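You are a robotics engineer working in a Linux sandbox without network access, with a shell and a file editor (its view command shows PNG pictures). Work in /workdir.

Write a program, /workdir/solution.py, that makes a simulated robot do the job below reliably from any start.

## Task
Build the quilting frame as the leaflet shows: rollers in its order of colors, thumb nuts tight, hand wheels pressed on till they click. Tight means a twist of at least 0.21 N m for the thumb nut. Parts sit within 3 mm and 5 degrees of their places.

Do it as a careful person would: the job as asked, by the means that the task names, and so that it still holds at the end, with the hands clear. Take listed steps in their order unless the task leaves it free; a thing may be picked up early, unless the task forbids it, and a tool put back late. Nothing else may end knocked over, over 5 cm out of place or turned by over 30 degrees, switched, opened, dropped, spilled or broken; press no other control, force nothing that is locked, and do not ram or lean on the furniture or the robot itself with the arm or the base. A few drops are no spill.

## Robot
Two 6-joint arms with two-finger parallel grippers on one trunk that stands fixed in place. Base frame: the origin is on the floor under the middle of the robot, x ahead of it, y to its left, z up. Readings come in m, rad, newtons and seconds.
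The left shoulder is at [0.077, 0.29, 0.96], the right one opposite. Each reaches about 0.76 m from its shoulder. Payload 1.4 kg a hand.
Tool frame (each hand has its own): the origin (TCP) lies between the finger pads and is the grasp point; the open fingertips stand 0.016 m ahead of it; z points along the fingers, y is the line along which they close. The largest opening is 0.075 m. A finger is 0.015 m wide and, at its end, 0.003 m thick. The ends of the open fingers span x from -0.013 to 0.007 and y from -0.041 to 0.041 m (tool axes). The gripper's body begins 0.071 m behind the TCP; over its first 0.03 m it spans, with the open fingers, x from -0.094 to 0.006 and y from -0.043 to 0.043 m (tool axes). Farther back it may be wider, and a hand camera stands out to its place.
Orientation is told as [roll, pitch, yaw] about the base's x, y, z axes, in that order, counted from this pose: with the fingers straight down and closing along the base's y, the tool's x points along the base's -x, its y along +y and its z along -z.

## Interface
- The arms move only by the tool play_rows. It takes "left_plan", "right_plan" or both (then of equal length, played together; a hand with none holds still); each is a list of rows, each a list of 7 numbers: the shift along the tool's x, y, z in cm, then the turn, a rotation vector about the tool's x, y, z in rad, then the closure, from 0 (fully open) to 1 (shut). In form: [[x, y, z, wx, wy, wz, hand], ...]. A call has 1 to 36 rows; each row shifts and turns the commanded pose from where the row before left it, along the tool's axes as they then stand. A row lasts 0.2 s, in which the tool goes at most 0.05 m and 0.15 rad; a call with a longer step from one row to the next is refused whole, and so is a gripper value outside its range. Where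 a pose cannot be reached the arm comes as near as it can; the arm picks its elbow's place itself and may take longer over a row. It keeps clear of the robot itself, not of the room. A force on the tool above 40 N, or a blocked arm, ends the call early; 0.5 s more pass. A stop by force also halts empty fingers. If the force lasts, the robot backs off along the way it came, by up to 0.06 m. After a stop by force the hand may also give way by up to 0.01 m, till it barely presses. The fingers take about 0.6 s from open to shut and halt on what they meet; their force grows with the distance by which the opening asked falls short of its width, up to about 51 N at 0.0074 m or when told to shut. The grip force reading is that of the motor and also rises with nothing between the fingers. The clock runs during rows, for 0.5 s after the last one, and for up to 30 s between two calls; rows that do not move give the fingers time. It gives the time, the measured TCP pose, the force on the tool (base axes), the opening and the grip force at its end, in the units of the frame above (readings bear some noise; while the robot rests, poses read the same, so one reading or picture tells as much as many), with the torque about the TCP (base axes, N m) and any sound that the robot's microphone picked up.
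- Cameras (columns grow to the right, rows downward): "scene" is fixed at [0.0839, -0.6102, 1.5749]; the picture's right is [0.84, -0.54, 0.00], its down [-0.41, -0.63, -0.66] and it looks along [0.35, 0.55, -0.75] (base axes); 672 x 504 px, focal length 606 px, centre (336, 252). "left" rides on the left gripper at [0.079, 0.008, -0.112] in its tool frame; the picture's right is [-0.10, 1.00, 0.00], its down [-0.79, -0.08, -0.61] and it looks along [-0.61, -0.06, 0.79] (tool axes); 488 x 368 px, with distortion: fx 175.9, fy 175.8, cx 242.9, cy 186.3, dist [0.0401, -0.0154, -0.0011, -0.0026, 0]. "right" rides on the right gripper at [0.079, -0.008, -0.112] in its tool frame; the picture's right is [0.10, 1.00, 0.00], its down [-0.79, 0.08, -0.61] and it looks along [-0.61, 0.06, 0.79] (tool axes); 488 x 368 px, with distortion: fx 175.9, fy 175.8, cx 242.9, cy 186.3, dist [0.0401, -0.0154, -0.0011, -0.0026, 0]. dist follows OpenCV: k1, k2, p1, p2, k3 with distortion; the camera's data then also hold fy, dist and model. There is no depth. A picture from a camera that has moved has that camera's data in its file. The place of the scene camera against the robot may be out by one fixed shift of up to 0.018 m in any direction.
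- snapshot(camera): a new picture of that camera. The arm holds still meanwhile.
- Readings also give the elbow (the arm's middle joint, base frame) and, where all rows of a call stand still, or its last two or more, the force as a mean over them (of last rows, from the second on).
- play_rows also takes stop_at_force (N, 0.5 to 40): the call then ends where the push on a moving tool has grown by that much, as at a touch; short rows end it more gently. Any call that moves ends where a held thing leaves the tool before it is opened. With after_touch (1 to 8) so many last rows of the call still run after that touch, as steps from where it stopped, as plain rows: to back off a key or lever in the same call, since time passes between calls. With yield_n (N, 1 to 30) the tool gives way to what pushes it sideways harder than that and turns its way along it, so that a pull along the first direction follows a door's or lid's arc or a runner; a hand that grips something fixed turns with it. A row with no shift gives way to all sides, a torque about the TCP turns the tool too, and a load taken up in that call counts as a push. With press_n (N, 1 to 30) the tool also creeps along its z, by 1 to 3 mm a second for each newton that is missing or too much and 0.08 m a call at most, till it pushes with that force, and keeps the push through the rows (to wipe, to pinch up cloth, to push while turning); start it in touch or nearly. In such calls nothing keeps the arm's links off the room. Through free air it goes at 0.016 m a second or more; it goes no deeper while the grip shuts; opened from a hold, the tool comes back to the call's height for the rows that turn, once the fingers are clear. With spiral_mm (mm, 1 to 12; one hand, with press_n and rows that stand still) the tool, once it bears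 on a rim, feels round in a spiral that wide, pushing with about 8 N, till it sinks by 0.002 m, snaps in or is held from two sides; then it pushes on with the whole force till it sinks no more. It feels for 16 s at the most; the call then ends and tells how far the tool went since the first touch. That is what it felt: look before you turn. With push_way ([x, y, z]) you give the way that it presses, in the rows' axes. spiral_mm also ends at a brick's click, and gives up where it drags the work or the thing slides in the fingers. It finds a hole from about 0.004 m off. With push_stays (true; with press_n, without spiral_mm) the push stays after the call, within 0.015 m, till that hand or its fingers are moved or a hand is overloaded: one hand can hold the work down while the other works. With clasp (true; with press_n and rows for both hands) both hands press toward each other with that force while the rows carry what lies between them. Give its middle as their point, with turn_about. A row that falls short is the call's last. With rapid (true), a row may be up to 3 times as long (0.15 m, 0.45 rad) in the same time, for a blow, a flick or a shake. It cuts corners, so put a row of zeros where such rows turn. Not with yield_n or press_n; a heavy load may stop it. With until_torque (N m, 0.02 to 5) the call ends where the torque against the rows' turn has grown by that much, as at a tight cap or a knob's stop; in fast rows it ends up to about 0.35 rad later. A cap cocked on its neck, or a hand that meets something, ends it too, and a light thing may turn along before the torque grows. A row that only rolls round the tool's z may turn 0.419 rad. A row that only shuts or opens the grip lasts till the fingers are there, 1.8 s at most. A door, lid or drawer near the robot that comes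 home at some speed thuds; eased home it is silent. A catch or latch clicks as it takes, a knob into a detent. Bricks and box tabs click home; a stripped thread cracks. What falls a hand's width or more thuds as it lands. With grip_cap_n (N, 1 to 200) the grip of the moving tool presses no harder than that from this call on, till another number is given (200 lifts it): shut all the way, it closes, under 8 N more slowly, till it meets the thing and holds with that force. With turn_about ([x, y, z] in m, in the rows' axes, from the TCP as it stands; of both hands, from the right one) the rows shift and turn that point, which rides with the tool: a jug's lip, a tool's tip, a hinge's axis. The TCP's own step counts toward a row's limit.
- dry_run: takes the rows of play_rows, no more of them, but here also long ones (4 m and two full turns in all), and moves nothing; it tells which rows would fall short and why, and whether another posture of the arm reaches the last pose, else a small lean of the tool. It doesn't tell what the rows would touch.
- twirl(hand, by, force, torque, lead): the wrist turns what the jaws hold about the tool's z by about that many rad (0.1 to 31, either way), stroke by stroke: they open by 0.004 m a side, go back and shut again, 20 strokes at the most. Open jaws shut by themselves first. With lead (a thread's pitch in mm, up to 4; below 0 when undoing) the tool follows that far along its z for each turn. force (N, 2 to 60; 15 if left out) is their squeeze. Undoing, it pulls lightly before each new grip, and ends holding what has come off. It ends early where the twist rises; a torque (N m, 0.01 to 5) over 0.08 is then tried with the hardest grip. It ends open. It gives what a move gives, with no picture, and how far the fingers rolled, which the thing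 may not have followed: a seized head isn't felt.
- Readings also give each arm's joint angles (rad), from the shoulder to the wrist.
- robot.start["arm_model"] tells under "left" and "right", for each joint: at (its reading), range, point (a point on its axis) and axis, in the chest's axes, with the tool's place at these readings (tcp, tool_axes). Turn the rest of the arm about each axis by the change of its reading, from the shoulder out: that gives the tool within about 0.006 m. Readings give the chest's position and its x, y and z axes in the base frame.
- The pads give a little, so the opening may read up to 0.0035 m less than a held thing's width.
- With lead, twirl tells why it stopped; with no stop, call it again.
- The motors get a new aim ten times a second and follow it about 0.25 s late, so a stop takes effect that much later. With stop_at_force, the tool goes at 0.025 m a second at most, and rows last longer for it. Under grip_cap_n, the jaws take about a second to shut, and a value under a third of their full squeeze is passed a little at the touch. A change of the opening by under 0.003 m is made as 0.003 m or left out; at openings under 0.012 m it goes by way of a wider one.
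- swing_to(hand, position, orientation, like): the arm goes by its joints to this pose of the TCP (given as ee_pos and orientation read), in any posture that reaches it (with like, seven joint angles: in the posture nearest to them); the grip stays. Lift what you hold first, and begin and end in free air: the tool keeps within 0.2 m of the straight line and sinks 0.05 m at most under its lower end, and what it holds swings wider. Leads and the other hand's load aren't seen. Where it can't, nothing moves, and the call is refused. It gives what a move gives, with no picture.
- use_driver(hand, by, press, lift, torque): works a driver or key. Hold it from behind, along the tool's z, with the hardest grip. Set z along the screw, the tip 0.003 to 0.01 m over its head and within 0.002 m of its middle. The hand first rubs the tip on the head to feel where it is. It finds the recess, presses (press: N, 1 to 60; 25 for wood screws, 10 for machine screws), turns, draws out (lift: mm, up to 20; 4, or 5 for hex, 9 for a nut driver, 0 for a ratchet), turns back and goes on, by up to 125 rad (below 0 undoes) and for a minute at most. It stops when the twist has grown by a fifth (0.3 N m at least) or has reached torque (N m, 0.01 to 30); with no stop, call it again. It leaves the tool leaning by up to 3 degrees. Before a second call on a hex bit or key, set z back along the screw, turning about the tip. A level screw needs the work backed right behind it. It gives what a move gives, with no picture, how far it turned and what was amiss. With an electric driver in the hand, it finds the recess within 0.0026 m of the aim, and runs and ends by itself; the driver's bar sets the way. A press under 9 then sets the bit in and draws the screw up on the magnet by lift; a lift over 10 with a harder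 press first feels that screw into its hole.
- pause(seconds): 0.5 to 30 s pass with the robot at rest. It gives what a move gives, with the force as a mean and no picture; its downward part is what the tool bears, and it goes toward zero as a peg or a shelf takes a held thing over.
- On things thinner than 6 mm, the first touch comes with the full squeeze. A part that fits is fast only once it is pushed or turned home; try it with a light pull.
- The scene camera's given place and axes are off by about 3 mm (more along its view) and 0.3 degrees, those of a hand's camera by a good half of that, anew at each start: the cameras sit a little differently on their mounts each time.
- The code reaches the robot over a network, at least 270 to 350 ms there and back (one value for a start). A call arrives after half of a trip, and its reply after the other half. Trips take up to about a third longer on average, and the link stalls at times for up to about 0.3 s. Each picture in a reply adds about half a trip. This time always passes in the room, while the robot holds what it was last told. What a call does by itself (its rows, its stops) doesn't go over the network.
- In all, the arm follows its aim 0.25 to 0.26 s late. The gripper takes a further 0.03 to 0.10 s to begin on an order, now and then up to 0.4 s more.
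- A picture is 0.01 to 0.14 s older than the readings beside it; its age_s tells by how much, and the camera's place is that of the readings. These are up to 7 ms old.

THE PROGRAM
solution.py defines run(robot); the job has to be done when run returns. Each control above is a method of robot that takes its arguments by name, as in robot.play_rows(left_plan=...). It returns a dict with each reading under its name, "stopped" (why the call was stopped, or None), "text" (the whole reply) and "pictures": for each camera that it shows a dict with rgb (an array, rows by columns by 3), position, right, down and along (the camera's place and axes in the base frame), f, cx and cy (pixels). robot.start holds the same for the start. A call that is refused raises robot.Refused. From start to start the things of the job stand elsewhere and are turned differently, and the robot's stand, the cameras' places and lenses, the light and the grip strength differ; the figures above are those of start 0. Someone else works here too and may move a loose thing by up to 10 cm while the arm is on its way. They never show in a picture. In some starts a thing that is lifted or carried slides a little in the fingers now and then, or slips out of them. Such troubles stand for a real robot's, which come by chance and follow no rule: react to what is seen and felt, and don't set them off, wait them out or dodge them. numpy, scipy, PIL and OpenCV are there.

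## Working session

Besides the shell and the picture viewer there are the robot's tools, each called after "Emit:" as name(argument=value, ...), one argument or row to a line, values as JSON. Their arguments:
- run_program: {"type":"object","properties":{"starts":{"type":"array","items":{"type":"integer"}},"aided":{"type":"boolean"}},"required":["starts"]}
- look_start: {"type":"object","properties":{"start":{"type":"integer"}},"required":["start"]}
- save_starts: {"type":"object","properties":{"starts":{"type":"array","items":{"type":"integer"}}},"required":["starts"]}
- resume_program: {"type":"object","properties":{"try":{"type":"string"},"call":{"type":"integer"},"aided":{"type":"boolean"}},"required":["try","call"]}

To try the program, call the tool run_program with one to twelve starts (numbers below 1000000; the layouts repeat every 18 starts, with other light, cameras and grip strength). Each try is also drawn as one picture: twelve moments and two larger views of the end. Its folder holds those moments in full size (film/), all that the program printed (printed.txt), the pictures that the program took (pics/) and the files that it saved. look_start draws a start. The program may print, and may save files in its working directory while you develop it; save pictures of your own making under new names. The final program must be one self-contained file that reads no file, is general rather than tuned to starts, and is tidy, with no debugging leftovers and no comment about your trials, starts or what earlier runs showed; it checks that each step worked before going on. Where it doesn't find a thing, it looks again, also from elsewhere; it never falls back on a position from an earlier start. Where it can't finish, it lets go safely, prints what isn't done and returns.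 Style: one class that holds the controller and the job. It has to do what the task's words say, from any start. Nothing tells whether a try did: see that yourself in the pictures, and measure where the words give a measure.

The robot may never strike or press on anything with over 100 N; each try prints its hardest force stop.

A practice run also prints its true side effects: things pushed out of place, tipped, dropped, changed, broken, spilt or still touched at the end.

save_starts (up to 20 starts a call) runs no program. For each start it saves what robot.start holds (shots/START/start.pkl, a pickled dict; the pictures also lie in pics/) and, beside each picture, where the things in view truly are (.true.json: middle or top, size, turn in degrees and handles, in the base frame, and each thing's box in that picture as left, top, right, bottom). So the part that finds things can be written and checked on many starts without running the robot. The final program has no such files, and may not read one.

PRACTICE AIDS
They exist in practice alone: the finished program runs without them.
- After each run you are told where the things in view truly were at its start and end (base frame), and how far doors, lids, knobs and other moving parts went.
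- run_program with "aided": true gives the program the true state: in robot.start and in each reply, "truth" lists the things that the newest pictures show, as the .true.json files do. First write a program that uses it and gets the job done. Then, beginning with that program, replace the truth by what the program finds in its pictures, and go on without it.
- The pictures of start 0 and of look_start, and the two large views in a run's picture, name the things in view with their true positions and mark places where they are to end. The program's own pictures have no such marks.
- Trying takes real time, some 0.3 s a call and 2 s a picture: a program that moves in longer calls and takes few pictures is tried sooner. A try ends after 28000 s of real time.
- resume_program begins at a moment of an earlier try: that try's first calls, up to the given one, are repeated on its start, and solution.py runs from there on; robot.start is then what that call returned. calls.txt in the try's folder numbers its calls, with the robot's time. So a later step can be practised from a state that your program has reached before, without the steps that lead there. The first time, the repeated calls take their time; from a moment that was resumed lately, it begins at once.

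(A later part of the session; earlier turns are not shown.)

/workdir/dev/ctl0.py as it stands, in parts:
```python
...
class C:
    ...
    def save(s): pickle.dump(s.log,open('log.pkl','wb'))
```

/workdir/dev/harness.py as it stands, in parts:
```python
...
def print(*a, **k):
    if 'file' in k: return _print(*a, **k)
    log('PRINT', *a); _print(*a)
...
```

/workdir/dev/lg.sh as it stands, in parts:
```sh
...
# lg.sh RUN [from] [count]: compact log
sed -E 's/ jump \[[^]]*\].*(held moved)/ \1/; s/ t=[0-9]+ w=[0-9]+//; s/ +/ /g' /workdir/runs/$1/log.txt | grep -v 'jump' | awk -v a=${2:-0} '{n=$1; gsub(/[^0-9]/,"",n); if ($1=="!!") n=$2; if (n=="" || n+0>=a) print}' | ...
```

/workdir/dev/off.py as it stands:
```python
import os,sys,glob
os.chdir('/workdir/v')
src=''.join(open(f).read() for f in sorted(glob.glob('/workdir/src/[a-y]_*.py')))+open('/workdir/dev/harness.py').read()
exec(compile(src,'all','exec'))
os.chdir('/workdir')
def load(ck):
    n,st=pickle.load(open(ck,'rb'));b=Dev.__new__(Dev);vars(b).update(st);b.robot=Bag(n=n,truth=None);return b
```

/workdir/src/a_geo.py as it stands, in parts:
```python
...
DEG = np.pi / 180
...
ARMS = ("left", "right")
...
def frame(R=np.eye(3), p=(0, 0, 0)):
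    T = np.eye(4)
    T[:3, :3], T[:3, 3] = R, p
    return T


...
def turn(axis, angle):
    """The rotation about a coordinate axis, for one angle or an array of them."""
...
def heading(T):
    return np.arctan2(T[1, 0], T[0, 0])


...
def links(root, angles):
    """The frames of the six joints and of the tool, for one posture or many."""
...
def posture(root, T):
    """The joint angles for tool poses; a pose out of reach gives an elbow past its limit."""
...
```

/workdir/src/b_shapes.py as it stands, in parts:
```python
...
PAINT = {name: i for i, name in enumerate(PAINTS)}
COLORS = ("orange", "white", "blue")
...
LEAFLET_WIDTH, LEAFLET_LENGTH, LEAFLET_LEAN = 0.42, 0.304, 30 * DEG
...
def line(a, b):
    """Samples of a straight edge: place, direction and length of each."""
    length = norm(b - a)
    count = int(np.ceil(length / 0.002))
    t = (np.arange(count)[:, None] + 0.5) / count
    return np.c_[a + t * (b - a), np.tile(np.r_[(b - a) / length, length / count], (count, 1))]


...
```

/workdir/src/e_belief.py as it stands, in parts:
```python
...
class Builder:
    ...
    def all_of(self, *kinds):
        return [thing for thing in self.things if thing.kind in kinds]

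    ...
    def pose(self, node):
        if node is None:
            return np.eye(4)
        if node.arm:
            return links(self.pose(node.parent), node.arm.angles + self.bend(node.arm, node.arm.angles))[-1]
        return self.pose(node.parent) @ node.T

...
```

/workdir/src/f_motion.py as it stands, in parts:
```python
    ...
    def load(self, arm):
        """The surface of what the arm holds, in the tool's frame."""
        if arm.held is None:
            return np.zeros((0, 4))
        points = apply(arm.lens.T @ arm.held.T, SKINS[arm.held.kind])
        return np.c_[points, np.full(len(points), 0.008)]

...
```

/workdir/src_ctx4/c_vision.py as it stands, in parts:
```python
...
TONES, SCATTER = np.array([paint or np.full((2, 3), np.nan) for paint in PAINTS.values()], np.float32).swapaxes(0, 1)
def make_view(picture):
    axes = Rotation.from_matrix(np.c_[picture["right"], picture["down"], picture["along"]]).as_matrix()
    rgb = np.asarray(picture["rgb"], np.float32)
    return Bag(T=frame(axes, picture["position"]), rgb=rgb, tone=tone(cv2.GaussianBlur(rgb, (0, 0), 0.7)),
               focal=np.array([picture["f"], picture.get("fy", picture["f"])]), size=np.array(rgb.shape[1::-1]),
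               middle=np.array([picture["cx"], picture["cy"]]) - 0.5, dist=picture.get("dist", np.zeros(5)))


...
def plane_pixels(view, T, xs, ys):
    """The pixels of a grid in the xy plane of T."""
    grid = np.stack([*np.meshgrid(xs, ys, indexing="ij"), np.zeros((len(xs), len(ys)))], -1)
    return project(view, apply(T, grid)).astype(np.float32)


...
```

View /workdir/v/a.png

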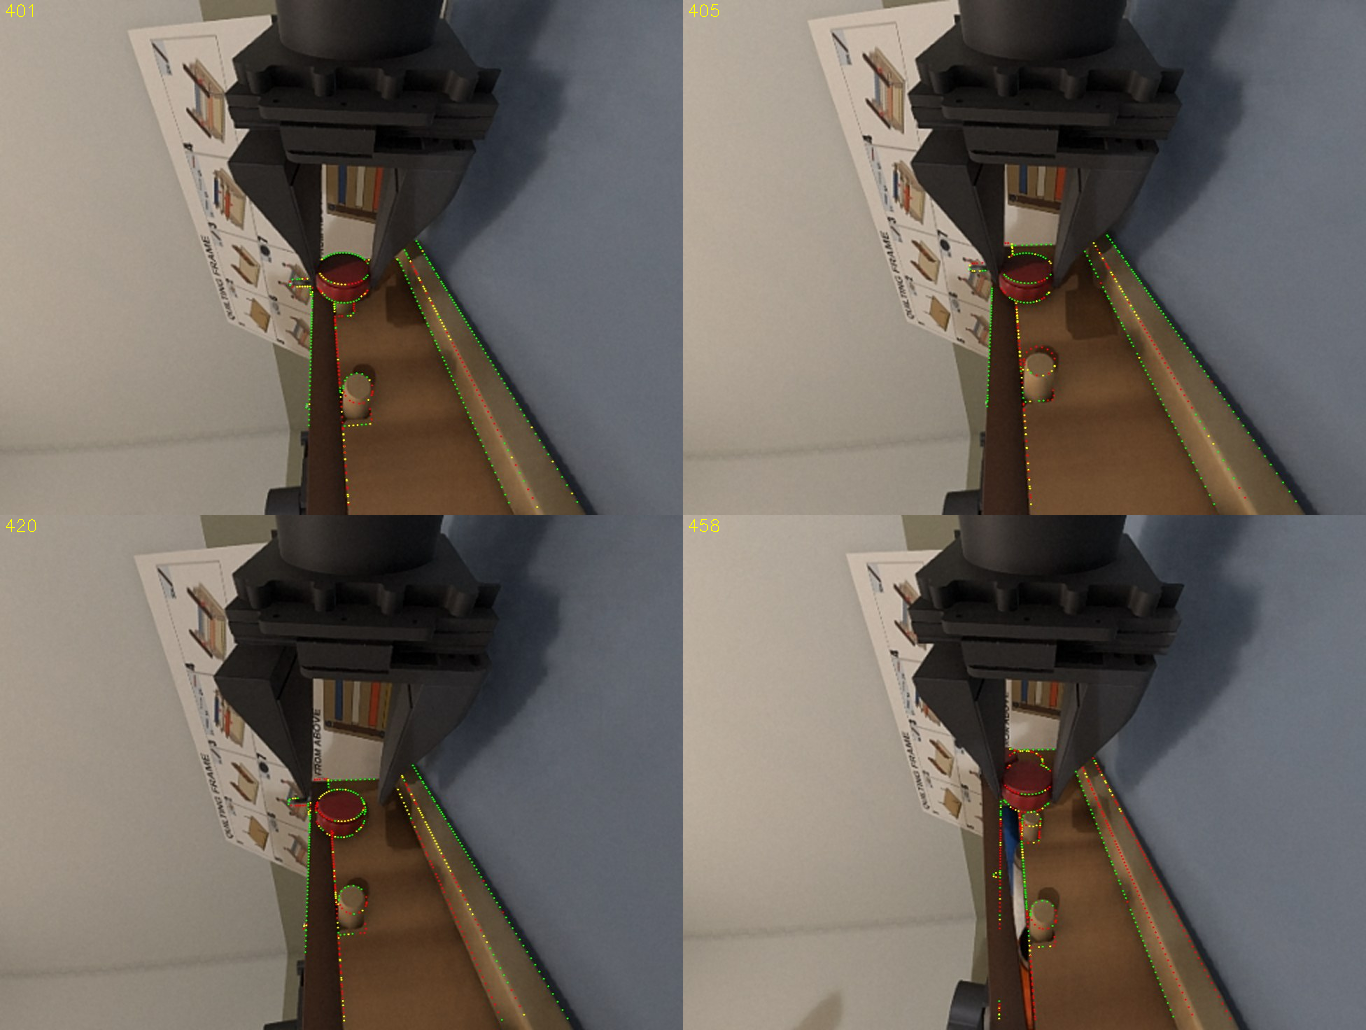

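```bash
cd /workdir && sed -n 600,700p runs/023_start3/log.txt | sed -E 's/ jump \[[^]]*\].*(held moved)/ \1/; s/ t=[0-9]+ w=[0-9]+//; s/ +/ /g' | grep -v "0.0366" | cut -c1-150 | awk 'NR<22 || NR>48'; grep twist runs/023_start3/log.txt | awk '{printf "%s/%s ", $5,$7}'; ls runs/023_start3/pics | head -3; ls runs/023_start3/pics | wc -l
```

```text
[584] steer r err [ 0.3 -0.4 1.7 0.1 -0. -0. ] F [-2.7, -2.0, 6.0] z 112.4
[585] look 585 right held moved [ 0.03 -0.076 0.206 -0.161 -0.014 -0.013]
[585] truth nut belief-true [214.5 478.6 95.4] yaw 29.7 [0.399, -0.421, 0.748] 13.0 0 [0.74, 0.757]
[588] look 588 right jump [-0.532 -0.837 -2.085 -0.112 0.066 0.014] bl7/41 ch3/40 ra5/76 cr8/147 st8/76 wh9/26 wh8/16 nu8/45 wa5/19
[588] SEATED nut out 0.4 match 0.77 shown 45
[588] truth nut belief-true [213.3 478.4 94.9] yaw 29.7 [0.399, -0.421, 0.748] 13.0 0 [0.74, 0.757]
[588] STROKES left span 110 tilt 45
[591] look 591 left jump [-1.773 1.841 -0.815 -0.07 0.075 0.069] ba0/16 bl9/36 ch5/21 ra5/45 cr9/153 st9/79 wh9/30 wh8/26 nu5/39 wa6/12
[593] steer l err [ 1.2 -0.2 -1.3 -0.1 -0. 0.1] F [3.2, -1.5, -1.4] z 130.9
[594] look 594 left jump [ 1.048 -0.154 -0.616 0.091 0.047 0.048] bl9/86 ch3/53 ra5/77 cr9/113 wh1/8 st8/66 wh9/28 nu8/41 wa6/17
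[595] steer l err [ 1.4 -0.5 -0.3 0. -0.2 0.1] F [8.5, -6.5, 0.6] z 123.2
[596] steer l err [ 0.9 0. 0.5 0. -0.2 0.3] F [7.3, -5.2, 0.5] z 115.2
[597] jaws [('l', 0, 0.0265, 53.2)]
[601] look 601 left jump [ 0.188 -0.389 0.997 0.055 -0.024 0.067] bl9/108 ch3/58 ra5/81 cr9/94 wh6/20 st8/62 wh9/26 nu8/35 wa5/19
[602] jaws [('l', 0, 0.0267, 53.7)]
[606] look 606 left jump [-0.213 0.204 0.164 -0.027 0.018 -0.009] bl9/113 ch3/63 ra6/81 cr9/91 wh6/22 st8/61 wh9/25 nu8/38 wa7/19
[607] jaws [('l', 0, 0.0265, 52.9)]
[611] look 611 left jump [-0.13 0.157 0.045 0. -0. 0.004] bl8/114 ch3/62 ra5/81 cr9/86 wh6/24 st8/57 wh9/27 nu7/38 wa7/19
[612] jaws [('l', 0, 0.0254, 52.7)]
[616] look 616 left jump [-0.115 -0.069 -0.005 0.024 -0.018 -0.019] bl8/111 ch3/63 ra6/82 cr9/91 wh6/22 st8/54 wh9/29 nu8/35 wa6/17
[617] jaws [('l', 0, 0.0265, 53.2)]
[687] jaws [('l', 0, 0.0267, 52.9)]
[691] look 691 left jump [ 0.194 0.085 0.112 0.018 0.038 -0.001] bl9/120 ch1/56 ra2/80 cr8/61 wh7/47 st8/54 wh9/27 nu3/25 wa3/13
[692] jaws [('l', 0, 0.0251, 53.4)]
[696] look 696 left jump [-0.007 -0.048 -0.322 -0.001 0.016 0.007] bl9/125 ch1/56 ra2/85 cr7/25 wh7/54 st8/54 wh9/28 nu4/26 wa3/11
[697] jaws [('l', 0, 0.0251, 52.5)]
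[701] look 701 left jump [ 0.102 0.076 -0.034 0.018 -0.005 0. ] bl9/118 ch1/55 ra4/80 cr8/53 wh4/48 st8/56 wh9/27 nu4/26 wa3/12
[702] jaws [('l', 0, 0.0254, 53.3)]
[706] look 706 left jump [-0.045 -0.015 -0.052 -0.01 -0.047 0.019] bl9/119 ch0/34 ra4/68 cr8/40 wh4/48 st8/56 wh9/28 nu6/25 wa2/13
[707] jaws [('l', 0, 0.0254, 53.5)]
[711] look 711 left jump [ 0.058 0.078 -0.111 -0.018 -0.037 0.016] bl9/121 ch1/30 ra4/62 cr8/57 wh4/46 st8/56 wh9/27 nu6/26 wa3/12
[712] jaws [('l', 0, 0.0267, 52.8)]
 !! 713 play_rows stopped in row 13 (left hand): the torque grew by the amount asked; the commanded pose is now the measured one {}
[715] twist -0.08 left -1.02
[718] look 718 left jump [0.026 0.289 0.493 0.047 0.002 0.04 ] bl8/108 ch0/35 ra6/69 cr9/83 wh3/26 st8/65 wh9/26 nu6/31 wa3/12
[719] jaws [('l', 0, 0.0251, 53.3)]
 !! 720 play_rows stopped in row 3 (left hand): the torque grew by the amount asked; the commanded pose is now the measured one {}
[722] twist 0.05 left -1.02
[725] look 725 left jump [ 0.111 0.081 0.134 -0.111 0.042 -0.028] bl8/106 ch1/35 ra6/67 cr9/77 wh1/21 st8/64 wh9/27 nu7/33 wa3/14
[726] jaws [('l', 0, 0.0248, 52.8)]
 !! 727 play_rows stopped in row 3 (left hand): the torque grew by the amount asked; the commanded pose is now the measured one {}
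[729] twist 0.11 left -1.02
[732] look 732 left jump [ 0.009 0.088 0.366 -0.027 0.09 0.031] bl8/113 ch5/37 ra7/67 cr9/76 wh2/23 st8/62 wh9/28 nu7/33 wa4/13
[733] jaws [('l', 0, 0.0251, 52.6)]
 !! 734 play_rows stopped in row 4 (left hand): the torque grew by the amount asked; the commanded pose is now the measured one {}
[736] twist -0.05 left -1.03
-0.08/-1.02 0.05/-1.02 0.11/-1.02 -0.05/-1.03 -0.03/-1.04 -0.12/-1.06 -0.09/-1.08 -0.07/-1.10 -0.03/-1.12 0.22/-1.15 0.26/-1.17 -0.09/-1.20 -0.16/-1.22 0.13/-1.25 0.28/-1.28 0.11/-1.30 0.03/-1.33 0.03/-1.35 0.02/-1.38 0.20/-1.42 0.06/-1.45 -0.05/-1.49 0.31/-1.52 0.28/-1.56 -0.09/-1.60 0.18/-1.63 0.05/-1.67 0.14/-1.70 -0.04/-1.74 0.15/-1.78 0.14/-1.82 -0.17/-1.82 0.09/-1.86 0.20/-1.90 0.02/-1.93 -0.09/-1.94 0.12/-1.98 -0.24/-1.99 -0.16/-2.02 -0.14/-2.07 -0.07/-2.07 0.12/-2.11 0.01/-2.12 -0.16/-2.16 -0.12/-2.16 -0.04/-2.17 0.09/-2.20 0.02/-2.24 -0.07/-2.29 -0.08/-2.29 -0.02/-2.30 0.10/-2.33 -0.00/-2.37 -0.08/-2.38 -0.04/-2.42 -0.04/-2.42 -0.12/-2.47 -0.01/-2.47 -0.12/-2.47 0.03/-2.51 000_left.json
000_left.png
000_right.json
496
```

```bash
cd /workdir && python3 - <<'E'
import pickle
rec=pickle.load(open('/workdir/runs/023_start3/rec.pkl','rb'))
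last=None
for n,name,kw,r in rec:
    if n>585:
        for t in r.get('truth') or []:
            if 'nut' in t['name'] and t['centre'][2]>.8:
                s=(t['centre'],t['yaw'],t['tilt'],t['foot_top_z'])
                if s!=last and (n<760 or n%5==0): print(n,*s)
                last=s
E
```

```text
591 [0.603, 0.065, 0.843] 38.0 0 [0.835, 0.852]
597 [0.603, 0.065, 0.844] 38.0 0 [0.836, 0.853]
598 [0.604, 0.067, 0.843] -70.0 0 [0.835, 0.852]
599 [0.603, 0.067, 0.843] -70.0 0 [0.835, 0.852]
600 [0.603, 0.067, 0.843] -62.0 0 [0.835, 0.852]
603 [0.605, 0.067, 0.843] -170.0 0 [0.834, 0.851]
605 [0.605, 0.067, 0.843] -159.0 0 [0.834, 0.851]
608 [0.607, 0.066, 0.843] 92.0 0 [0.834, 0.851]
609 [0.607, 0.066, 0.843] 91.0 0 [0.834, 0.851]
610 [0.607, 0.066, 0.843] 92.0 0 [0.834, 0.851]
612 [0.607, 0.066, 0.843] 93.0 0 [0.834, 0.851]
613 [0.611, 0.065, 0.842] -14.0 0 [0.834, 0.851]
614 [0.61, 0.066, 0.842] -14.0 0 [0.834, 0.851]
615 [0.61, 0.066, 0.842] -9.0 0 [0.834, 0.851]
617 [0.61, 0.067, 0.842] -9.0 0 [0.834, 0.851]
618 [0.611, 0.066, 0.842] -116.0 0 [0.833, 0.85]
620 [0.611, 0.066, 0.842] -112.0 0 [0.833, 0.85]
622 [0.61, 0.068, 0.842] -112.0 0 [0.833, 0.851]
623 [0.61, 0.068, 0.842] 141.0 0 [0.833, 0.85]
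625 [0.61, 0.068, 0.842] 149.0 0 [0.833, 0.85]
627 [0.609, 0.069, 0.842] 149.0 0 [0.833, 0.85]
628 [0.61, 0.069, 0.841] 36.0 0 [0.833, 0.85]
630 [0.61, 0.069, 0.841] 61.0 0 [0.833, 0.85]
632 [0.609, 0.07, 0.841] 60.0 0 [0.833, 0.85]
633 [0.61, 0.07, 0.841] -49.0 0 [0.833, 0.85]
634 [0.61, 0.07, 0.841] -51.0 0 [0.833, 0.85]
635 [0.61, 0.07, 0.841] -28.0 0 [0.833, 0.85]
637 [0.609, 0.071, 0.841] -27.0 0 [0.833, 0.85]
638 [0.611, 0.07, 0.841] -137.0 0 [0.832, 0.849]
639 [0.611, 0.07, 0.841] -138.0 0 [0.832, 0.849]
640 [0.611, 0.07, 0.841] -117.0 0 [0.832, 0.849]
642 [0.61, 0.072, 0.841] -117.0 0 [0.832, 0.849]
643 [0.61, 0.071, 0.841] 134.0 0 [0.832, 0.849]
645 [0.61, 0.071, 0.841] 153.0 0 [0.832, 0.849]
647 [0.61, 0.072, 0.841] 153.0 0 [0.832, 0.849]
648 [0.611, 0.071, 0.84] 44.0 0 [0.832, 0.849]
650 [0.611, 0.071, 0.84] 66.0 0 [0.832, 0.849]
652 [0.61, 0.073, 0.84] 67.0 0 [0.832, 0.849]
653 [0.611, 0.072, 0.84] -41.0 0 [0.832, 0.849]
654 [0.611, 0.072, 0.84] -43.0 0 [0.832, 0.849]
655 [0.611, 0.072, 0.84] -22.0 0 [0.832, 0.849]
657 [0.611, 0.073, 0.84] -22.0 0 [0.832, 0.849]
658 [0.611, 0.073, 0.84] -129.0 0 [0.831, 0.848]
660 [0.611, 0.073, 0.84] -107.0 0 [0.832, 0.849]
662 [0.61, 0.074, 0.84] -107.0 0 [0.831, 0.849]
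663 [0.61, 0.074, 0.84] 147.0 0 [0.831, 0.848]
664 [0.61, 0.074, 0.84] 146.0 0 [0.831, 0.848]
665 [0.61, 0.074, 0.84] 157.0 0 [0.831, 0.848]
668 [0.61, 0.074, 0.839] 50.0 0 [0.831, 0.848]
670 [0.61, 0.074, 0.839] 60.0 0 [0.831, 0.848]
672 [0.609, 0.075, 0.839] 60.0 0 [0.831, 0.848]
673 [0.61, 0.075, 0.839] -50.0 0 [0.831, 0.848]
674 [0.61, 0.075, 0.839] -51.0 0 [0.831, 0.848]
675 [0.61, 0.074, 0.839] -28.0 0 [0.831, 0.848]
677 [0.61, 0.075, 0.839] -29.0 0 [0.831, 0.848]
678 [0.611, 0.075, 0.839] -138.0 0 [0.83, 0.847]
680 [0.611, 0.075, 0.839] -120.0 0 [0.83, 0.847]
682 [0.61, 0.076, 0.839] -120.0 0 [0.83, 0.847]
683 [0.611, 0.076, 0.839] 130.0 0 [0.83, 0.847]
684 [0.611, 0.076, 0.839] 129.0 0 [0.83, 0.847]
685 [0.612, 0.076, 0.839] 153.0 0 [0.83, 0.847]
687 [0.611, 0.077, 0.839] 153.0 0 [0.83, 0.847]
688 [0.611, 0.077, 0.838] 43.0 0 [0.83, 0.847]
689 [0.611, 0.077, 0.838] 42.0 0 [0.83, 0.847]
690 [0.611, 0.077, 0.838] 51.0 0 [0.83, 0.847]
692 [0.61, 0.078, 0.838] 52.0 0 [0.83, 0.847]
693 [0.61, 0.078, 0.838] -55.0 0 [0.83, 0.847]
694 [0.61, 0.078, 0.838] -56.0 0 [0.83, 0.847]
695 [0.61, 0.077, 0.838] -40.0 0 [0.83, 0.847]
697 [0.61, 0.078, 0.838] -39.0 0 [0.83, 0.847]
698 [0.61, 0.078, 0.838] -146.0 0 [0.829, 0.846]
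700 [0.61, 0.078, 0.838] -126.0 0 [0.829, 0.846]
702 [0.61, 0.079, 0.838] -126.0 0 [0.829, 0.846]
703 [0.61, 0.078, 0.838] 126.0 0 [0.829, 0.846]
704 [0.61, 0.078, 0.838] 124.0 0 [0.829, 0.846]
705 [0.61, 0.078, 0.838] 143.0 0 [0.829, 0.846]
707 [0.61, 0.079, 0.838] 143.0 0 [0.829, 0.846]
708 [0.61, 0.079, 0.837] 36.0 0 [0.829, 0.846]
713 [0.61, 0.079, 0.837] 10.0 0 [0.829, 0.846]
714 [0.61, 0.079, 0.837] 11.0 0 [0.829, 0.846]
720 [0.61, 0.079, 0.837] 8.0 0 [0.829, 0.846]
727 [0.61, 0.079, 0.837] 6.0 0 [0.829, 0.846]
734 [0.61, 0.079, 0.837] 4.0 0 [0.829, 0.846]
741 [0.61, 0.079, 0.837] 1.0 0 [0.829, 0.846]
742 [0.61, 0.079, 0.837] 2.0 0 [0.829, 0.846]
747 [0.609, 0.081, 0.837] 2.0 0 [0.829, 0.846]
748 [0.609, 0.081, 0.837] 0.0 0 [0.829, 0.846]
750 [0.609, 0.081, 0.837] 1.0 0 [0.829, 0.846]
754 [0.609, 0.08, 0.837] 1.0 0 [0.829, 0.846]
755 [0.609, 0.08, 0.837] -1.0 0 [0.829, 0.846]
758 [0.609, 0.08, 0.837] 0.0 0 [0.829, 0.846]
810 [0.611, 0.079, 0.837] -3.0 0 [0.829, 0.846]
825 [0.611, 0.079, 0.837] -4.0 0 [0.829, 0.846]
835 [0.611, 0.079, 0.837] -4.0 0 [0.829, 0.846]
840 [0.611, 0.079, 0.837] -5.0 0 [0.829, 0.846]
895 [0.611, 0.079, 0.837] -7.0 0 [0.829, 0.846]
905 [0.611, 0.079, 0.837] -6.0 0 [0.829, 0.846]
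915 [0.612, 0.078, 0.837] -7.0 0 [0.829, 0.846]
965 [0.612, 0.078, 0.837] -8.0 0 [0.829, 0.846]
980 [0.612, 0.078, 0.837] -8.0 0 [0.829, 0.846]
1000 [0.613, 0.078, 0.837] -8.0 0 [0.829, 0.846]
1015 [0.612, 0.078, 0.837] -9.0 0 [0.829, 0.846]
1035 [0.613, 0.078, 0.837] -8.0 0 [0.829, 0.846]
1090 [0.612, 0.079, 0.837] -7.0 0 [0.829, 0.846]
1105 [0.613, 0.079, 0.837] -10.0 0 [0.829, 0.846]
```

```bash
cd /workdir && f(){ sed -n $2p runs/$1/log.txt | sed -E 's/ jump \[[^]]*\].*(held moved)/ \1/; s/ t=[0-9]+ w=[0-9]+//; s/ +/ /g' | cut -c1-130; }; f 023_start5 312,346; echo; f 023_start6 313,341; echo; f 023_start5 446,469
```

```text
[304] steer l err [ 1.6 -1.2 0.9 -0.1 -0.5 -0. ] F [-8.4, 4.0, -0.4] z 124.1
[305] look 305 left held moved [-0.038 0.027 -0.01 -0.139 -0.004 -0.041]
[306] steer l err [-1.8 2. -2.4 0.2 0.2 0.2] F [-2.1, 0.8, 0.1] z 117.8
[307] steer l err [-1.7 0.9 0.5 0.2 0.2 0.2] F [-6.5, 3.1, -0.3] z 117.7
[308] steer l err [ 0.3 -0. 1.3 0. -0. 0.3] F [-7.6, 3.1, -0.5] z 115.5
[309] steer l err [ 0.1 -0.2 0.5 -0. -0.1 0.2] F [3.4, -1.5, 1.1] z 111.7
[310] steer l err [ 0.1 -0.5 0.8 -0. -0.2 0.3] F [0.5, -0.7, 1.8] z 109.0
[311] look 311 left held moved [ 0.01 0.183 -0.014 0.094 -0.009 -0.012]
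[312] steer l err [ 0.8 -0.3 0.6 -0.1 -0. 0.3] F [1.4, -0.5, 1.5] z 105.7
[313] look 313 left held moved [ 0.02 0.132 -0.013 -0.163 0.024 0.046]
[313] look 313 left held moved [ 0.667 8.33 0.186 4.187 -0.346 -0.155]
PRINT The washer catches on its way in.
[315] look 315 left held moved [-0.162 -1.723 -0.62 -1.328 0.11 0.013]
[316] steer l err [ 0.5 0.2 0.9 -0. -0.2 0.3] F [-7.5, 2.7, -0.6] z 120.9
[317] steer l err [-0.5 -0.2 -0.4 0.1 0.1 0.3] F [-1.1, 0.2, 1.2] z 115.6
[318] look 318 left held moved [ 0.004 -0.017 0.04 -0.002 0.002 -0.024]
[319] steer l err [ 0.4 -0.2 1.8 -0. -0.2 0.3] F [2.0, -1.6, 5.5] z 114.8
[320] steer l err [ 0.5 -0.3 3.9 -0. -0.2 0.3] F [-3.8, 3.0, 5.7] z 113.9
[321] steer l err [ 1. -0.5 6.2 -0.1 -0.3 0.3] F [-1.9, 0.2, 13.4] z 113.2
PRINT The washer catches on its way in.
[323] look 323 left held moved [-0.458 -5.737 -2.057 5.261 -0.45 -0.276]
[324] steer l err [-0.6 -0.6 -2.4 0.2 0.2 -0.1] F [7.3, -4.1, -1.4] z 122.2
[325] steer l err [-0.2 -0.8 1.4 0.1 -0. -0.1] F [6.2, -2.0, -0.1] z 122.0
[326] look 326 left held moved [0. 0. 0. 0. 0. 0.]
[327] steer l err [-0.6 -0.9 -0.2 0.1 -0.2 -0.4] F [0.3, 0.2, 2.4] z 117.5
[328] steer l err [ 0.7 -0.2 -0.3 0.2 -0.1 -0.3] F [-7.3, 3.1, 0.0] z 114.4
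[329] steer l err [-0.5 0.1 -0.8 0. -0.1 -0.1] F [2.2, -0.6, 1.7] z 110.9
[330] steer l err [-0.3 0.7 0.9 -0. -0.2 -0. ] F [0.5, -0.9, 2.0] z 109.5
[331] steer l err [-0.6 0.8 0.2 0.1 0.2 -0. ] F [-0.3, -0.4, 1.7] z 105.8
[332] look 332 left held moved [-0.042 0.012 -0.085 -0.209 0.03 0.081]
[333] steer l err [ 0.3 0.1 0.4 0.1 0.1 -0.1] F [-10.1, 3.8, 2.1] z 103.1
[334] look 334 left held moved [-0.027 -0.089 0.15 -0.164 0.017 0.028]
[334] truth washer belief-true [-7.9 -2.7 3.3] yaw -18.9 [0.607, 0.073, 0.835] -22.0 8 [0.832, 0.837]
[335] jaws [('l', 0.032, 0.0316, 0.0)]
[337] look 337 left jump [-0.054 -0.051 -0.511 0.1 0.022 0.067] ba4/34 bl9/168 ch6/44 ch5/35 ra5/58 ra7/41 cr1/26 wh9/14 nu7/16 wa

[302] steer l err [-0.2 -1. -2.5 0.3 0.2 -0.2] F [10.0, -4.0, 0.3] z 125.3
[303] steer l err [ 0.4 0.5 -0.9 0.2 0. -0.3] F [6.4, -3.6, -0.3] z 122.9
[304] look 304 left held moved [ 0.008 0.013 0.086 0.277 -0.023 -0.02 ]
[305] steer l err [-0.7 1.3 -1.7 0.3 0.1 -0.1] F [10.0, -4.1, 0.4] z 119.0
[306] steer l err [ 1.2 0.5 0.6 0.2 -0.2 -0.1] F [-8.1, 5.0, 0.0] z 118.4
[307] steer l err [ 1.2 0.5 3.3 0.2 -0.2 -0.1] F [-4.7, 2.7, -0.1] z 118.1
[308] steer l err [ 0.6 0.4 1.2 0.2 -0.2 -0.2] F [3.8, -1.6, 1.0] z 113.0
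[309] steer l err [ 1.4 -0.8 -2.7 0.1 -0.3 -0.3] F [-8.3, 4.4, -0.1] z 106.0
[310] look 310 left held moved [ 0.001 -0.122 -0.025 -0.169 0.007 -0.003]
[310] look 310 left held moved [ 0.702 11.476 -1.255 -3.719 0.294 0.232]
PRINT The washer catches on its way in.
[312] look 312 left held moved [-0.1 -1.825 0.098 0.321 -0.042 -0.045]
[313] steer l err [-1.3 -0.8 -1.6 0.2 0.2 -0.2] F [6.7, -2.5, 0.7] z 117.5
[314] steer l err [ 0.8 0.7 1.3 0. -0.2 0.1] F [7.2, -4.6, 3.6] z 116.3
[315] look 315 left held moved [0. 0. 0. 0. 0. 0.]
[315] look 315 left held moved [ 0.35 4.198 0.276 -0.128 0.006 0. ]
[316] steer l err [ 3. -1.1 6.5 -0.2 -0.9 -0. ] F [3.6, -1.3, 5.8] z 115.0
PRINT The washer catches on its way in.
[318] look 318 left held moved [0. 0. 0. 0. 0. 0.]
[319] steer l err [-1.2 0.8 -0.2 0.2 0.3 -0.3] F [4.4, -0.5, 7.7] z 115.2
[320] steer l err [-1. 0.9 2.8 0.3 0.2 -0.3] F [2.5, -0.2, 11.2] z 114.2
[321] look 321 left held moved [0. 0. 0. 0. 0. 0.]
[322] steer l err [ 0.3 1.5 4.7 0.2 -0.3 -0.1] F [1.7, 0.3, 11.0] z 113.2
[323] steer l err [ 1.2 0.4 0.8 0.3 -0.3 0. ] F [-7.4, 6.0, 3.6] z 106.3
[324] steer l err [ 1. 0.5 3.6 0.3 -0.4 0.1] F [3.6, -1.1, 9.8] z 106.1
[325] steer l err [ 0.9 0.5 5.2 0.2 -0.4 0.1] F [-7.6, 4.6, 12.2] z 104.7
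[326] steer l err [ 0.5 0.7 7.7 0.2 -0.5 0.1] F [-0.7, 0.5, 19.4] z 104.1
PRINT Mishap: the washer has slipped from the fingers.
[328] jaws [('l', 0.0153, 0.0152, 0.1)]

[430] steer r err [-0.9 -0.6 -1.7 -0.2 0.1 0.3] F [1.1, 1.5, 2.5] z 133.0
[431] look 431 right held moved [ 0.028 -0.031 0.28 -0.247 -0.021 -0.026]
[432] steer r err [ 0.4 -1.3 1.5 -0.1 -0.2 0.1] F [-1.8, -1.2, 2.4] z 133.3
[433] steer r err [-0.2 -0.1 2.1 -0.2 -0.3 0.1] F [-2.2, -1.7, 2.2] z 130.8
[434] steer r err [-0.2 -0.1 0.4 -0.4 -0.1 0.1] F [1.2, 0.0, 1.5] z 126.2
[435] steer r err [ 2.3 1.4 3.2 0.3 -1.1 0.1] F [2.5, 2.9, 2.4] z 126.0
[436] steer r err [ 3.5 2.2 6.3 0.5 -1.4 0.1] F [1.5, 0.4, 4.8] z 125.1
[437] look 437 right held moved [0. 0. 0. 0. 0. 0.]
PRINT The nut catches on its way in.
[439] look 439 right held moved [ 0.035 -0.026 0.285 -0.023 -0.006 -0.052]
[440] steer r err [-0.1 -2.6 -3.5 -0.5 0.2 -0.3] F [7.9, 5.8, -0.6] z 135.4
[441] steer r err [ 0.9 -0.5 1.1 -0.2 -0.1 -0.2] F [-6.1, -4.7, 0.7] z 135.9
[442] look 442 right held moved [ 0.012 -0.045 0.196 0.117 0.006 -0.036]
[443] steer r err [ 0.5 0.3 3.2 -0.2 0.1 -0.2] F [-0.4, -0.4, 2.3] z 135.1
[444] steer r err [-0.2 0.1 3. -0.2 0.1 -0.2] F [2.6, 2.4, 1.1] z 131.9
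[445] steer r err [-0.2 0.3 -0.3 -0. -0.1 -0.1] F [-7.3, -5.7, 0.9] z 125.6
[446] steer r err [ 0.7 1.2 1.5 0.1 -0.2 -0.1] F [-6.6, -5.4, 0.6] z 124.4
[447] steer r err [ 1.3 0.1 -0. 0. -0.1 -0.2] F [2.2, 1.6, 2.0] z 118.9
[448] look 448 right held moved [ 0.012 -0.032 0.211 0.117 0.008 -0.019]
[449] steer r err [ 1.9 1. 2.6 0.2 -0.5 -0.2] F [5.8, 4.9, 1.1] z 117.5
[450] look 450 right held moved [ 0.012 0.014 0.119 0.211 0.015 -0.012]
[450] truth nut belief-true [192.4 464.2 95.1] yaw 31.1 [0.409, -0.393, 0.748] -7.0 0 [0.74, 0.757]
[451] jaws [('r', 0.0366, 0.0368, 0.2)]
[453] look 453 right jump [-0.346 -0.091 -0.4 -0.074 0.059 0.084] bl7/39 ch4/40 ra5/74 cr2/97 st8/90 wh9/24 wh8/43 nu7/45 wa4/20
```

```bash
cd /workdir && ls runs/023_start5/pics | sed -n 100,104p; cat > dev/ov.py <<'E'
import sys,cv2,glob,os,numpy as np
# ov.py DIR cols x0 y0 w h scale n... : crops of overlays ('p' prefix: raw picture); n may be RUN:n
d=sys.argv[1];cols,x,y,w,h=map(int,sys.argv[2:7]);s=float(sys.argv[7]);ims=[]
if os.path.exists('v/a.png'): os.remove('v/a.png')
for n in sys.argv[8:]:
    if ':' in n: d,n=n.split(':')
    if n[0]=='p': im=cv2.imread(f'runs/{d}/r{int(n[1:]):04d}.png');im=cv2.resize(im,None,fx=2,fy=2,interpolation=cv2.INTER_CUBIC)
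    else: im=cv2.imread(f'runs/{d}/o{int(n):04d}.jpg')
    im=cv2.resize(im[y:y+h,x:x+w],(int(w*s),int(h*s)),interpolation=cv2.INTER_CUBIC);cv2.putText(im,n,(4,16),0,.55,(0,255,255),1);ims.append(im)
while len(ims)%cols: ims.append(ims[0]*0)
cv2.imwrite('v/a.png',np.vstack([np.hstack(ims[i:i+cols]) for i in range(0,len(ims),cols)]))
E
python3 dev/ov.py 023_start5 4 390 270 200 180 1.7 303 305 311 313 023_start6:301 304 310 312; du -sh runs; df -h /workdir | tail -1
```

```text
194_left.png
197_left.json
197_left.png
202_left.json
202_left.png
864M	runs
/dev/vda        252G  2.5G   79G   4% /[ WARN:0@0.008] global loadsave.cpp:275 findDecoder imread_('runs/023_start5/o0303.jpg'): can't open/read file: check file path/integrity
Traceback (most recent call last):
  File "/workdir/dev/ov.py", line 9, in <module>
    im=cv2.resize(im[y:y+h,x:x+w],(int(w*s),int(h*s)),interpolation=cv2.INTER_CUBIC);cv2.putText(im,n,(4,16),0,.55,(0,255,255),1);ims.append(im)
                  ~~^^^^^^^^^^^^^
TypeError: 'NoneType' object is not subscriptable
```

View /workdir/v/a.png

```text
The path /workdir/v/a.png does not exist. Please provide a valid path.
```

```bash
cd /workdir && python3 dev/ov.py 023_start5 4 390 250 200 180 1.7 305 311 313 332 023_start6:304 310 312 315
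```

```text
(no output)
```

View /workdir/v/a.png

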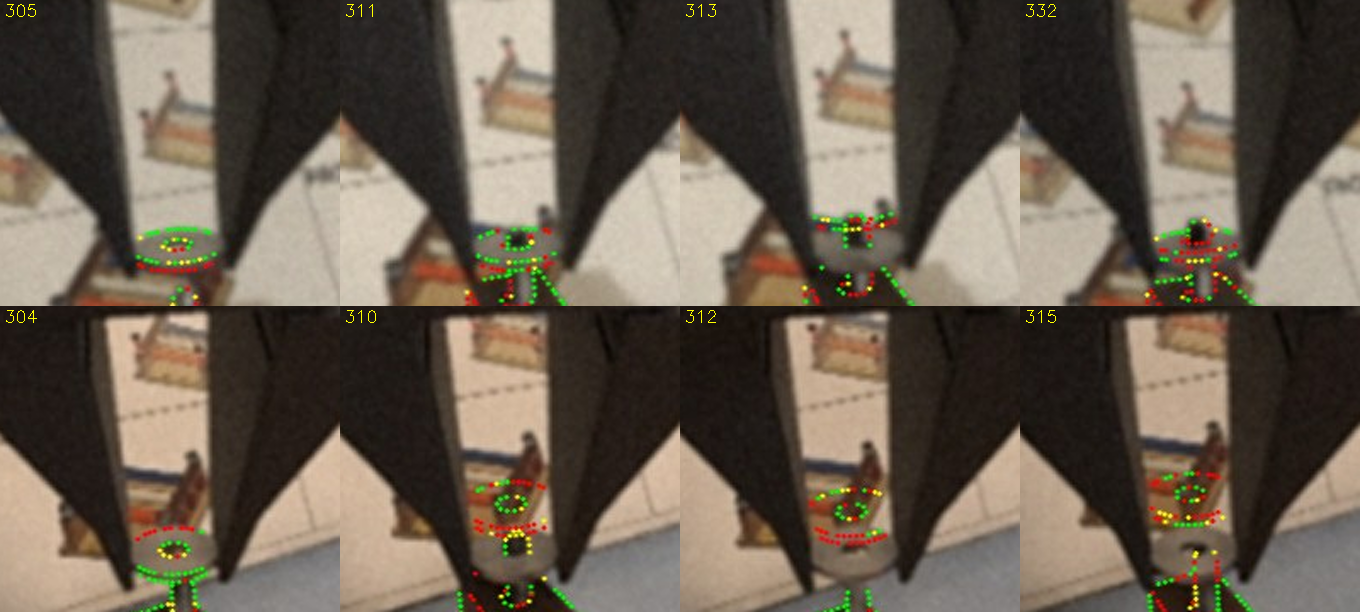

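```bash
cd /workdir && cat > dev/q1.py <<'E'
exec(open('/workdir/dev/off.py').read())
for run,ck,n0,arm in (('023_start3','k6',426,'right'),('023_start1','k10',398,'right')):
    rec=pickle.load(open(f'/workdir/runs/{run}/rec.pkl','rb')); b=load(f'runs/{run}/ck_{ck}.pkl')
    R={n:(name,kw,r) for n,name,kw,r in rec}
    prev=[r for n,name,kw,r in rec if n<n0 and name=='play_rows'][-1]
    name,kw,r=R[n0]; print(run,r['stopped'],r[arm+'_ee_pos'],r[arm+'_ft_force'],r[arm+'_elbow'],r[arm+'_joint angles'])
    for a in ARMS: print(a,'from',prev[a+'_ee_pos'],prev[a+'_orientation'],prev[a+'_elbow'])
    T=links(b.arms[arm].foot,prev['plant'][arm][0])[-1]
    for i,row in enumerate(kw[arm+'_plan']):
        T=T@frame(Rotation.from_rotvec(row[3:6]).as_matrix(),np.array(row[:3])/100)
        if i%2==0 and i>10: print(i+1,T[:3,3],posture(b.arms[arm].foot,T))
E
python3 dev/q1.py; grep -n "" runs/023_start3/calls.txt | sed -n 425,428p | cut -c1-300
```

```text
023_start3 stopped in row 24 (right hand): the force on the tool passed its limit at 40 N (the readings are from after the stop); the commanded pose is now the measured one [0.5861, -0.3032, 0.875] [4.9, 0.9, -1.5] [0.3211, -0.2959, 1.068] [0.014, 1.15, 0.0, 0.459, 1.278, 1.634, -0.003]
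left from [0.2706, 0.302, 0.9819] [-0.031, -0.306, 0.049] [-0.0111, 0.298, 1.2081]
right from [0.479, 0.1026, 0.8874] [0.124, -0.702, -0.248] [0.2168, -0.1171, 1.104]
13 [ 0.567 -0.117  0.895] [ 0.4    1.057 -0.994 -0.395 -0.277 -0.414]
15 [ 0.572 -0.158  0.895] [ 0.316  1.07  -1.023 -0.353 -0.228 -0.321]
17 [ 0.575 -0.198  0.894] [ 0.233  1.083 -1.051 -0.31  -0.179 -0.227]
19 [ 0.575 -0.239  0.893] [ 0.149  1.097 -1.08  -0.269 -0.13  -0.134]
21 [ 0.572 -0.278  0.893] [ 0.065  1.112 -1.108 -0.227 -0.081 -0.04 ]
23 [ 0.563 -0.317  0.887] [-0.018  1.127 -1.117 -0.185 -0.032  0.053]
25 [ 0.548 -0.354  0.879] [-0.102  1.144 -1.117 -0.142  0.017  0.146]
27 [ 0.554 -0.373  0.862] [-0.144  1.079 -0.924 -0.311  0.042  0.193]
29 [ 0.554 -0.373  0.832] [-0.144  1.073 -0.796 -0.434  0.042  0.193]
31 [ 0.554 -0.373  0.832] [-0.144  1.073 -0.796 -0.434  0.042  0.193]
023_start1 stopped in row 27 (right hand): the arm was blocked (arm near the robot's body); the commanded pose is now the measured one [0.0564, -0.0053, 0.9306] [-0.8, 3.6, 0.5] [0.065, -0.214, 1.216] [1.511, 0.251, 0.0, 1.74, 1.147, 1.539, 0.363]
left from [0.273, 0.3069, 0.9821] [0.0, -0.3, 0.042] [-0.008, 0.298, 1.2091]
right from [0.2701, -0.289, 0.9788] [0.016, -0.236, 0.042] [0.0051, -0.302, 1.2131]
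13 [ 0.231 -0.114  0.963] [ 0.777 -0.022  0.331 -0.431  0.028 -0.182]
15 [ 0.21  -0.088  0.959] [ 0.901  0.022  0.304 -0.429  0.03  -0.213]
17 [ 0.185 -0.064  0.955] [ 1.024  0.066  0.278 -0.428  0.032 -0.244]
19 [ 0.156 -0.044  0.95 ] [ 1.147  0.111  0.251 -0.427  0.033 -0.275]
21 [ 0.125 -0.027  0.944] [ 1.27   0.155  0.224 -0.426  0.035 -0.306]
23 [ 0.09  -0.014  0.939] [ 1.393  0.2    0.198 -0.425  0.037 -0.337]
25 [ 0.054 -0.006  0.932] [ 1.516  0.244  0.171 -0.423  0.039 -0.368]
27 [ 0.016 -0.003  0.926] [ 1.639  0.288  0.145 -0.422  0.041 -0.399]
29 [-0.004 -0.003  0.922] [ 1.701  0.311  0.131 -0.422  0.042 -0.414]
31 [-0.004 -0.003  0.922] [ 1.701  0.311  0.131 -0.422  0.042 -0.414]
425:425 882.8 s snapshot
426:426 889.0 s play_rows
427:427 891.9 s play_rows
428:428 892.2 s snapshot
```

```bash
cd /workdir && cat > dev/q2.py <<'E'
exec(open('/workdir/dev/off.py').read())
import json
from PIL import Image
ims=[]
for run in ('023_start1','023_start3','023_start5','023_start6'):
    b=load(f'runs/{run}/ck_survey.pkl'); f=sorted(glob.glob(f'runs/{run}/pics/*_scene.png'))[1]
    p=json.load(open(f[:-3]+'json')); 
    p['rgb']=np.array(Image.open(f).convert('RGB')); v=make_view(p); v.T=b.pose(b.scene)
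    L=b.all_of('leaflet')[0]; print(f,L.T[:3,3],heading(L.T)/DEG)
    sheet=L.T@turn(Y,LEAFLET_LEAN-90*DEG)
    px=plane_pixels(v,sheet,np.arange(.16,-.01,-.001),np.arange(0.,-.22,-.001))
    im=cv2.resize(cv2.remap(p['rgb'],px,None,cv2.INTER_CUBIC),None,fx=3,fy=3,interpolation=cv2.INTER_CUBIC)
    for k in range(0,220,20): cv2.line(im,(3*k,0),(3*k,8),(255,0,0)); cv2.putText(im,str(-k),(3*k,20),0,.35,(255,0,0))
    for k in range(0,170,20): cv2.line(im,(0,3*k),(8,3*k),(255,0,0)); cv2.putText(im,str(160-k),(10,3*k+4),0,.35,(255,0,0))
    ims.append(im)
Image.fromarray(np.vstack([np.hstack(ims[:2]),np.hstack(ims[2:])])).save('v/a.png')
E
python3 dev/q2.py
```

```text
runs/023_start1/pics/001_scene.png [ 0.698 -0.085  0.741] -1.4063054552404786
runs/023_start3/pics/001_scene.png [ 0.698 -0.084  0.741] -0.43242328521229734
runs/023_start5/pics/001_scene.png [ 0.69 -0.06  0.74] 0.036399954204173676
runs/023_start6/pics/001_scene.png [ 0.684 -0.074  0.74 ] 0.016907312837922406
```

View /workdir/v/a.png

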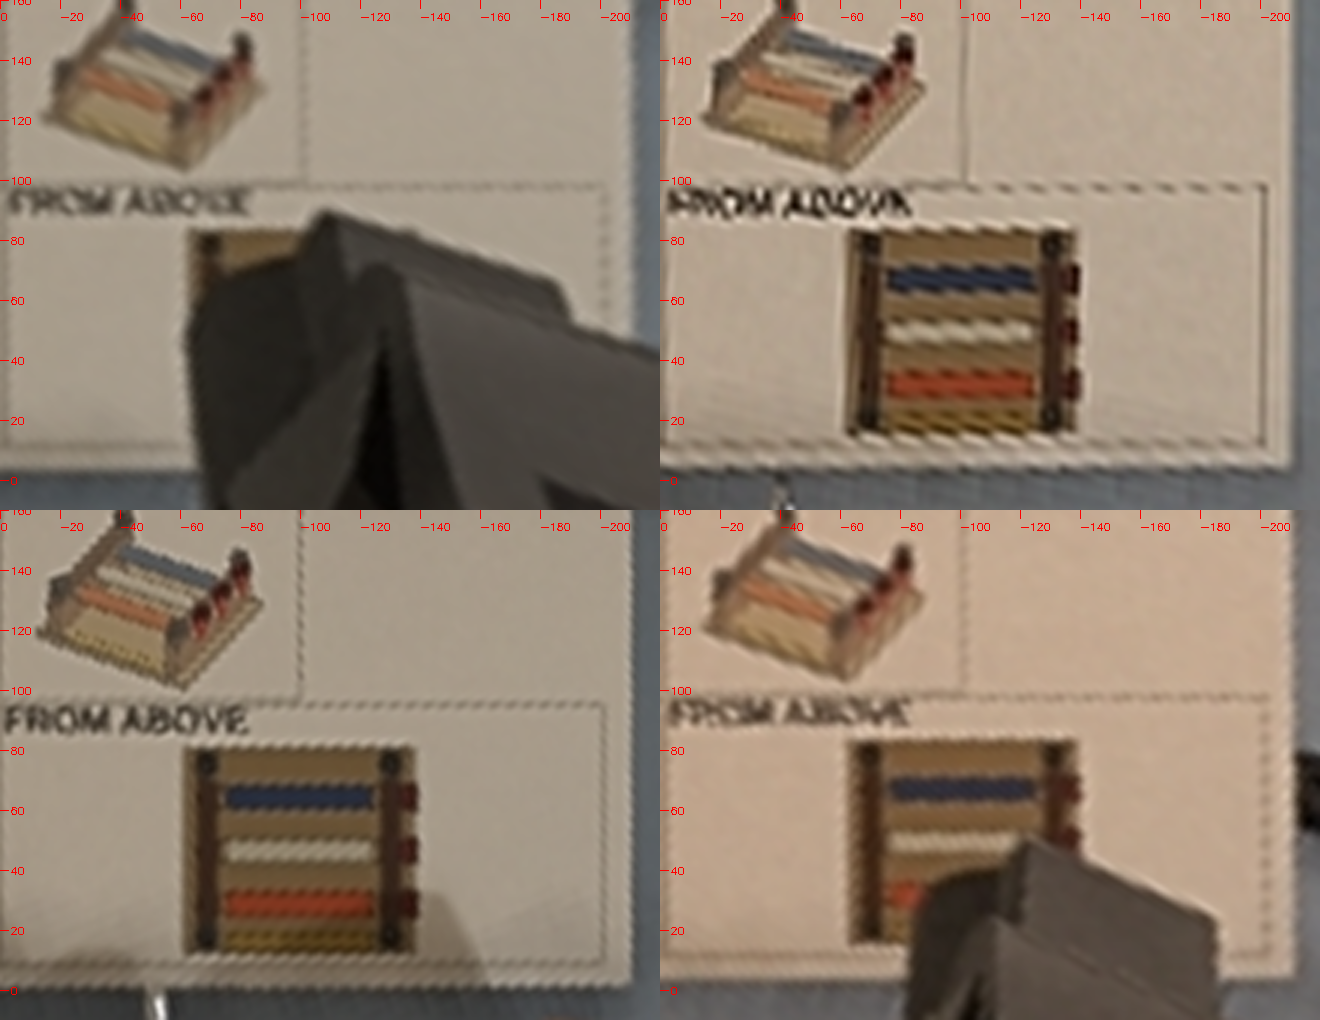

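```bash
cd /workdir && cat > dev/q3.py <<'E'
exec(open('/workdir/dev/off.py').read())
import json
from PIL import Image
for run in ('023_start1','023_start3','023_start5','023_start6','014_start2'):
    b=load(f'runs/{run}/ck_survey.pkl'); L=b.all_of('leaflet')[0]
    for f in sorted(glob.glob(f'runs/{run}/pics/*_scene.png'))[1:3]:
        p=json.load(open(f[:-3]+'json')); 
        p['rgb']=np.array(Image.open(f).convert('RGB')); v=make_view(p); v.T=b.pose(b.scene)
        sheet=L.T@turn(Y,LEAFLET_LEAN-90*DEG)
        px=plane_pixels(v,sheet,np.arange(0.02,.08,.001),np.arange(-.118,-.02,.001))
        t=cv2.remap(v.tone,px,None,cv2.INTER_LINEAR); prof=t[:,:36].mean(1)-np.median(t[:,70:],(0,1))
        i=np.argmax(prof[:22,1]); print(f[5:],i+20,prof[i],prof[i+18],prof[min(59,i+35)],prof[i+9])
print(TONES[[PAINT[c] for c in COLORS]]-TONES[PAINT['white']])
E
python3 dev/q3.py
```

```text
023_start1/pics/001_scene.png 26 [-0.527  0.004  0.018] [-0.558  0.002  0.02 ] [-0.554 -0.     0.02 ] [-0.548  0.     0.021]
023_start1/pics/021_scene.png 32 [-0.352  0.77   0.713] [-0.093  0.031  0.101] [-0.408 -0.056 -0.236] [-0.26   0.216  0.367]
023_start3/pics/001_scene.png 32 [-0.347  0.758  0.696] [-0.088  0.029  0.093] [-0.426 -0.094 -0.268] [-0.262  0.221  0.375]
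023_start3/pics/021_scene.png 32 [-0.339  0.744  0.694] [-0.088  0.033  0.091] [-0.423 -0.091 -0.264] [-0.252  0.214  0.361]
023_start5/pics/001_scene.png 29 [-0.354  0.818  0.711] [-0.088  0.026  0.086] [-0.423 -0.148 -0.353] [-0.262  0.194  0.355]
023_start5/pics/021_scene.png 29 [-0.348  0.823  0.717] [-0.08   0.023  0.089] [-0.417 -0.15  -0.353] [-0.254  0.193  0.356]
023_start6/pics/001_scene.png 34 [-0.504  0.16   0.179] [-0.137  0.053  0.134] [-0.394 -0.013 -0.183] [-0.284  0.121  0.244]
023_start6/pics/021_scene.png 32 [-0.336  0.761  0.696] [-0.088  0.022  0.094] [-0.415 -0.053 -0.241] [-0.252  0.208  0.366]
014_start2/pics/001_scene.png 31 [-0.366  0.765  0.708] [-0.092  0.029  0.097] [-0.413 -0.094 -0.264] [-0.256  0.201  0.347]
014_start2/pics/021_scene.png 31 [-0.353  0.754  0.688] [-0.087  0.027  0.095] [-0.41  -0.093 -0.265] [-0.25   0.201  0.36 ]
[[-0.42  1.    1.76]
 [ 0.    0.    0.  ]
 [-0.4  -0.68 -0.84]]
```

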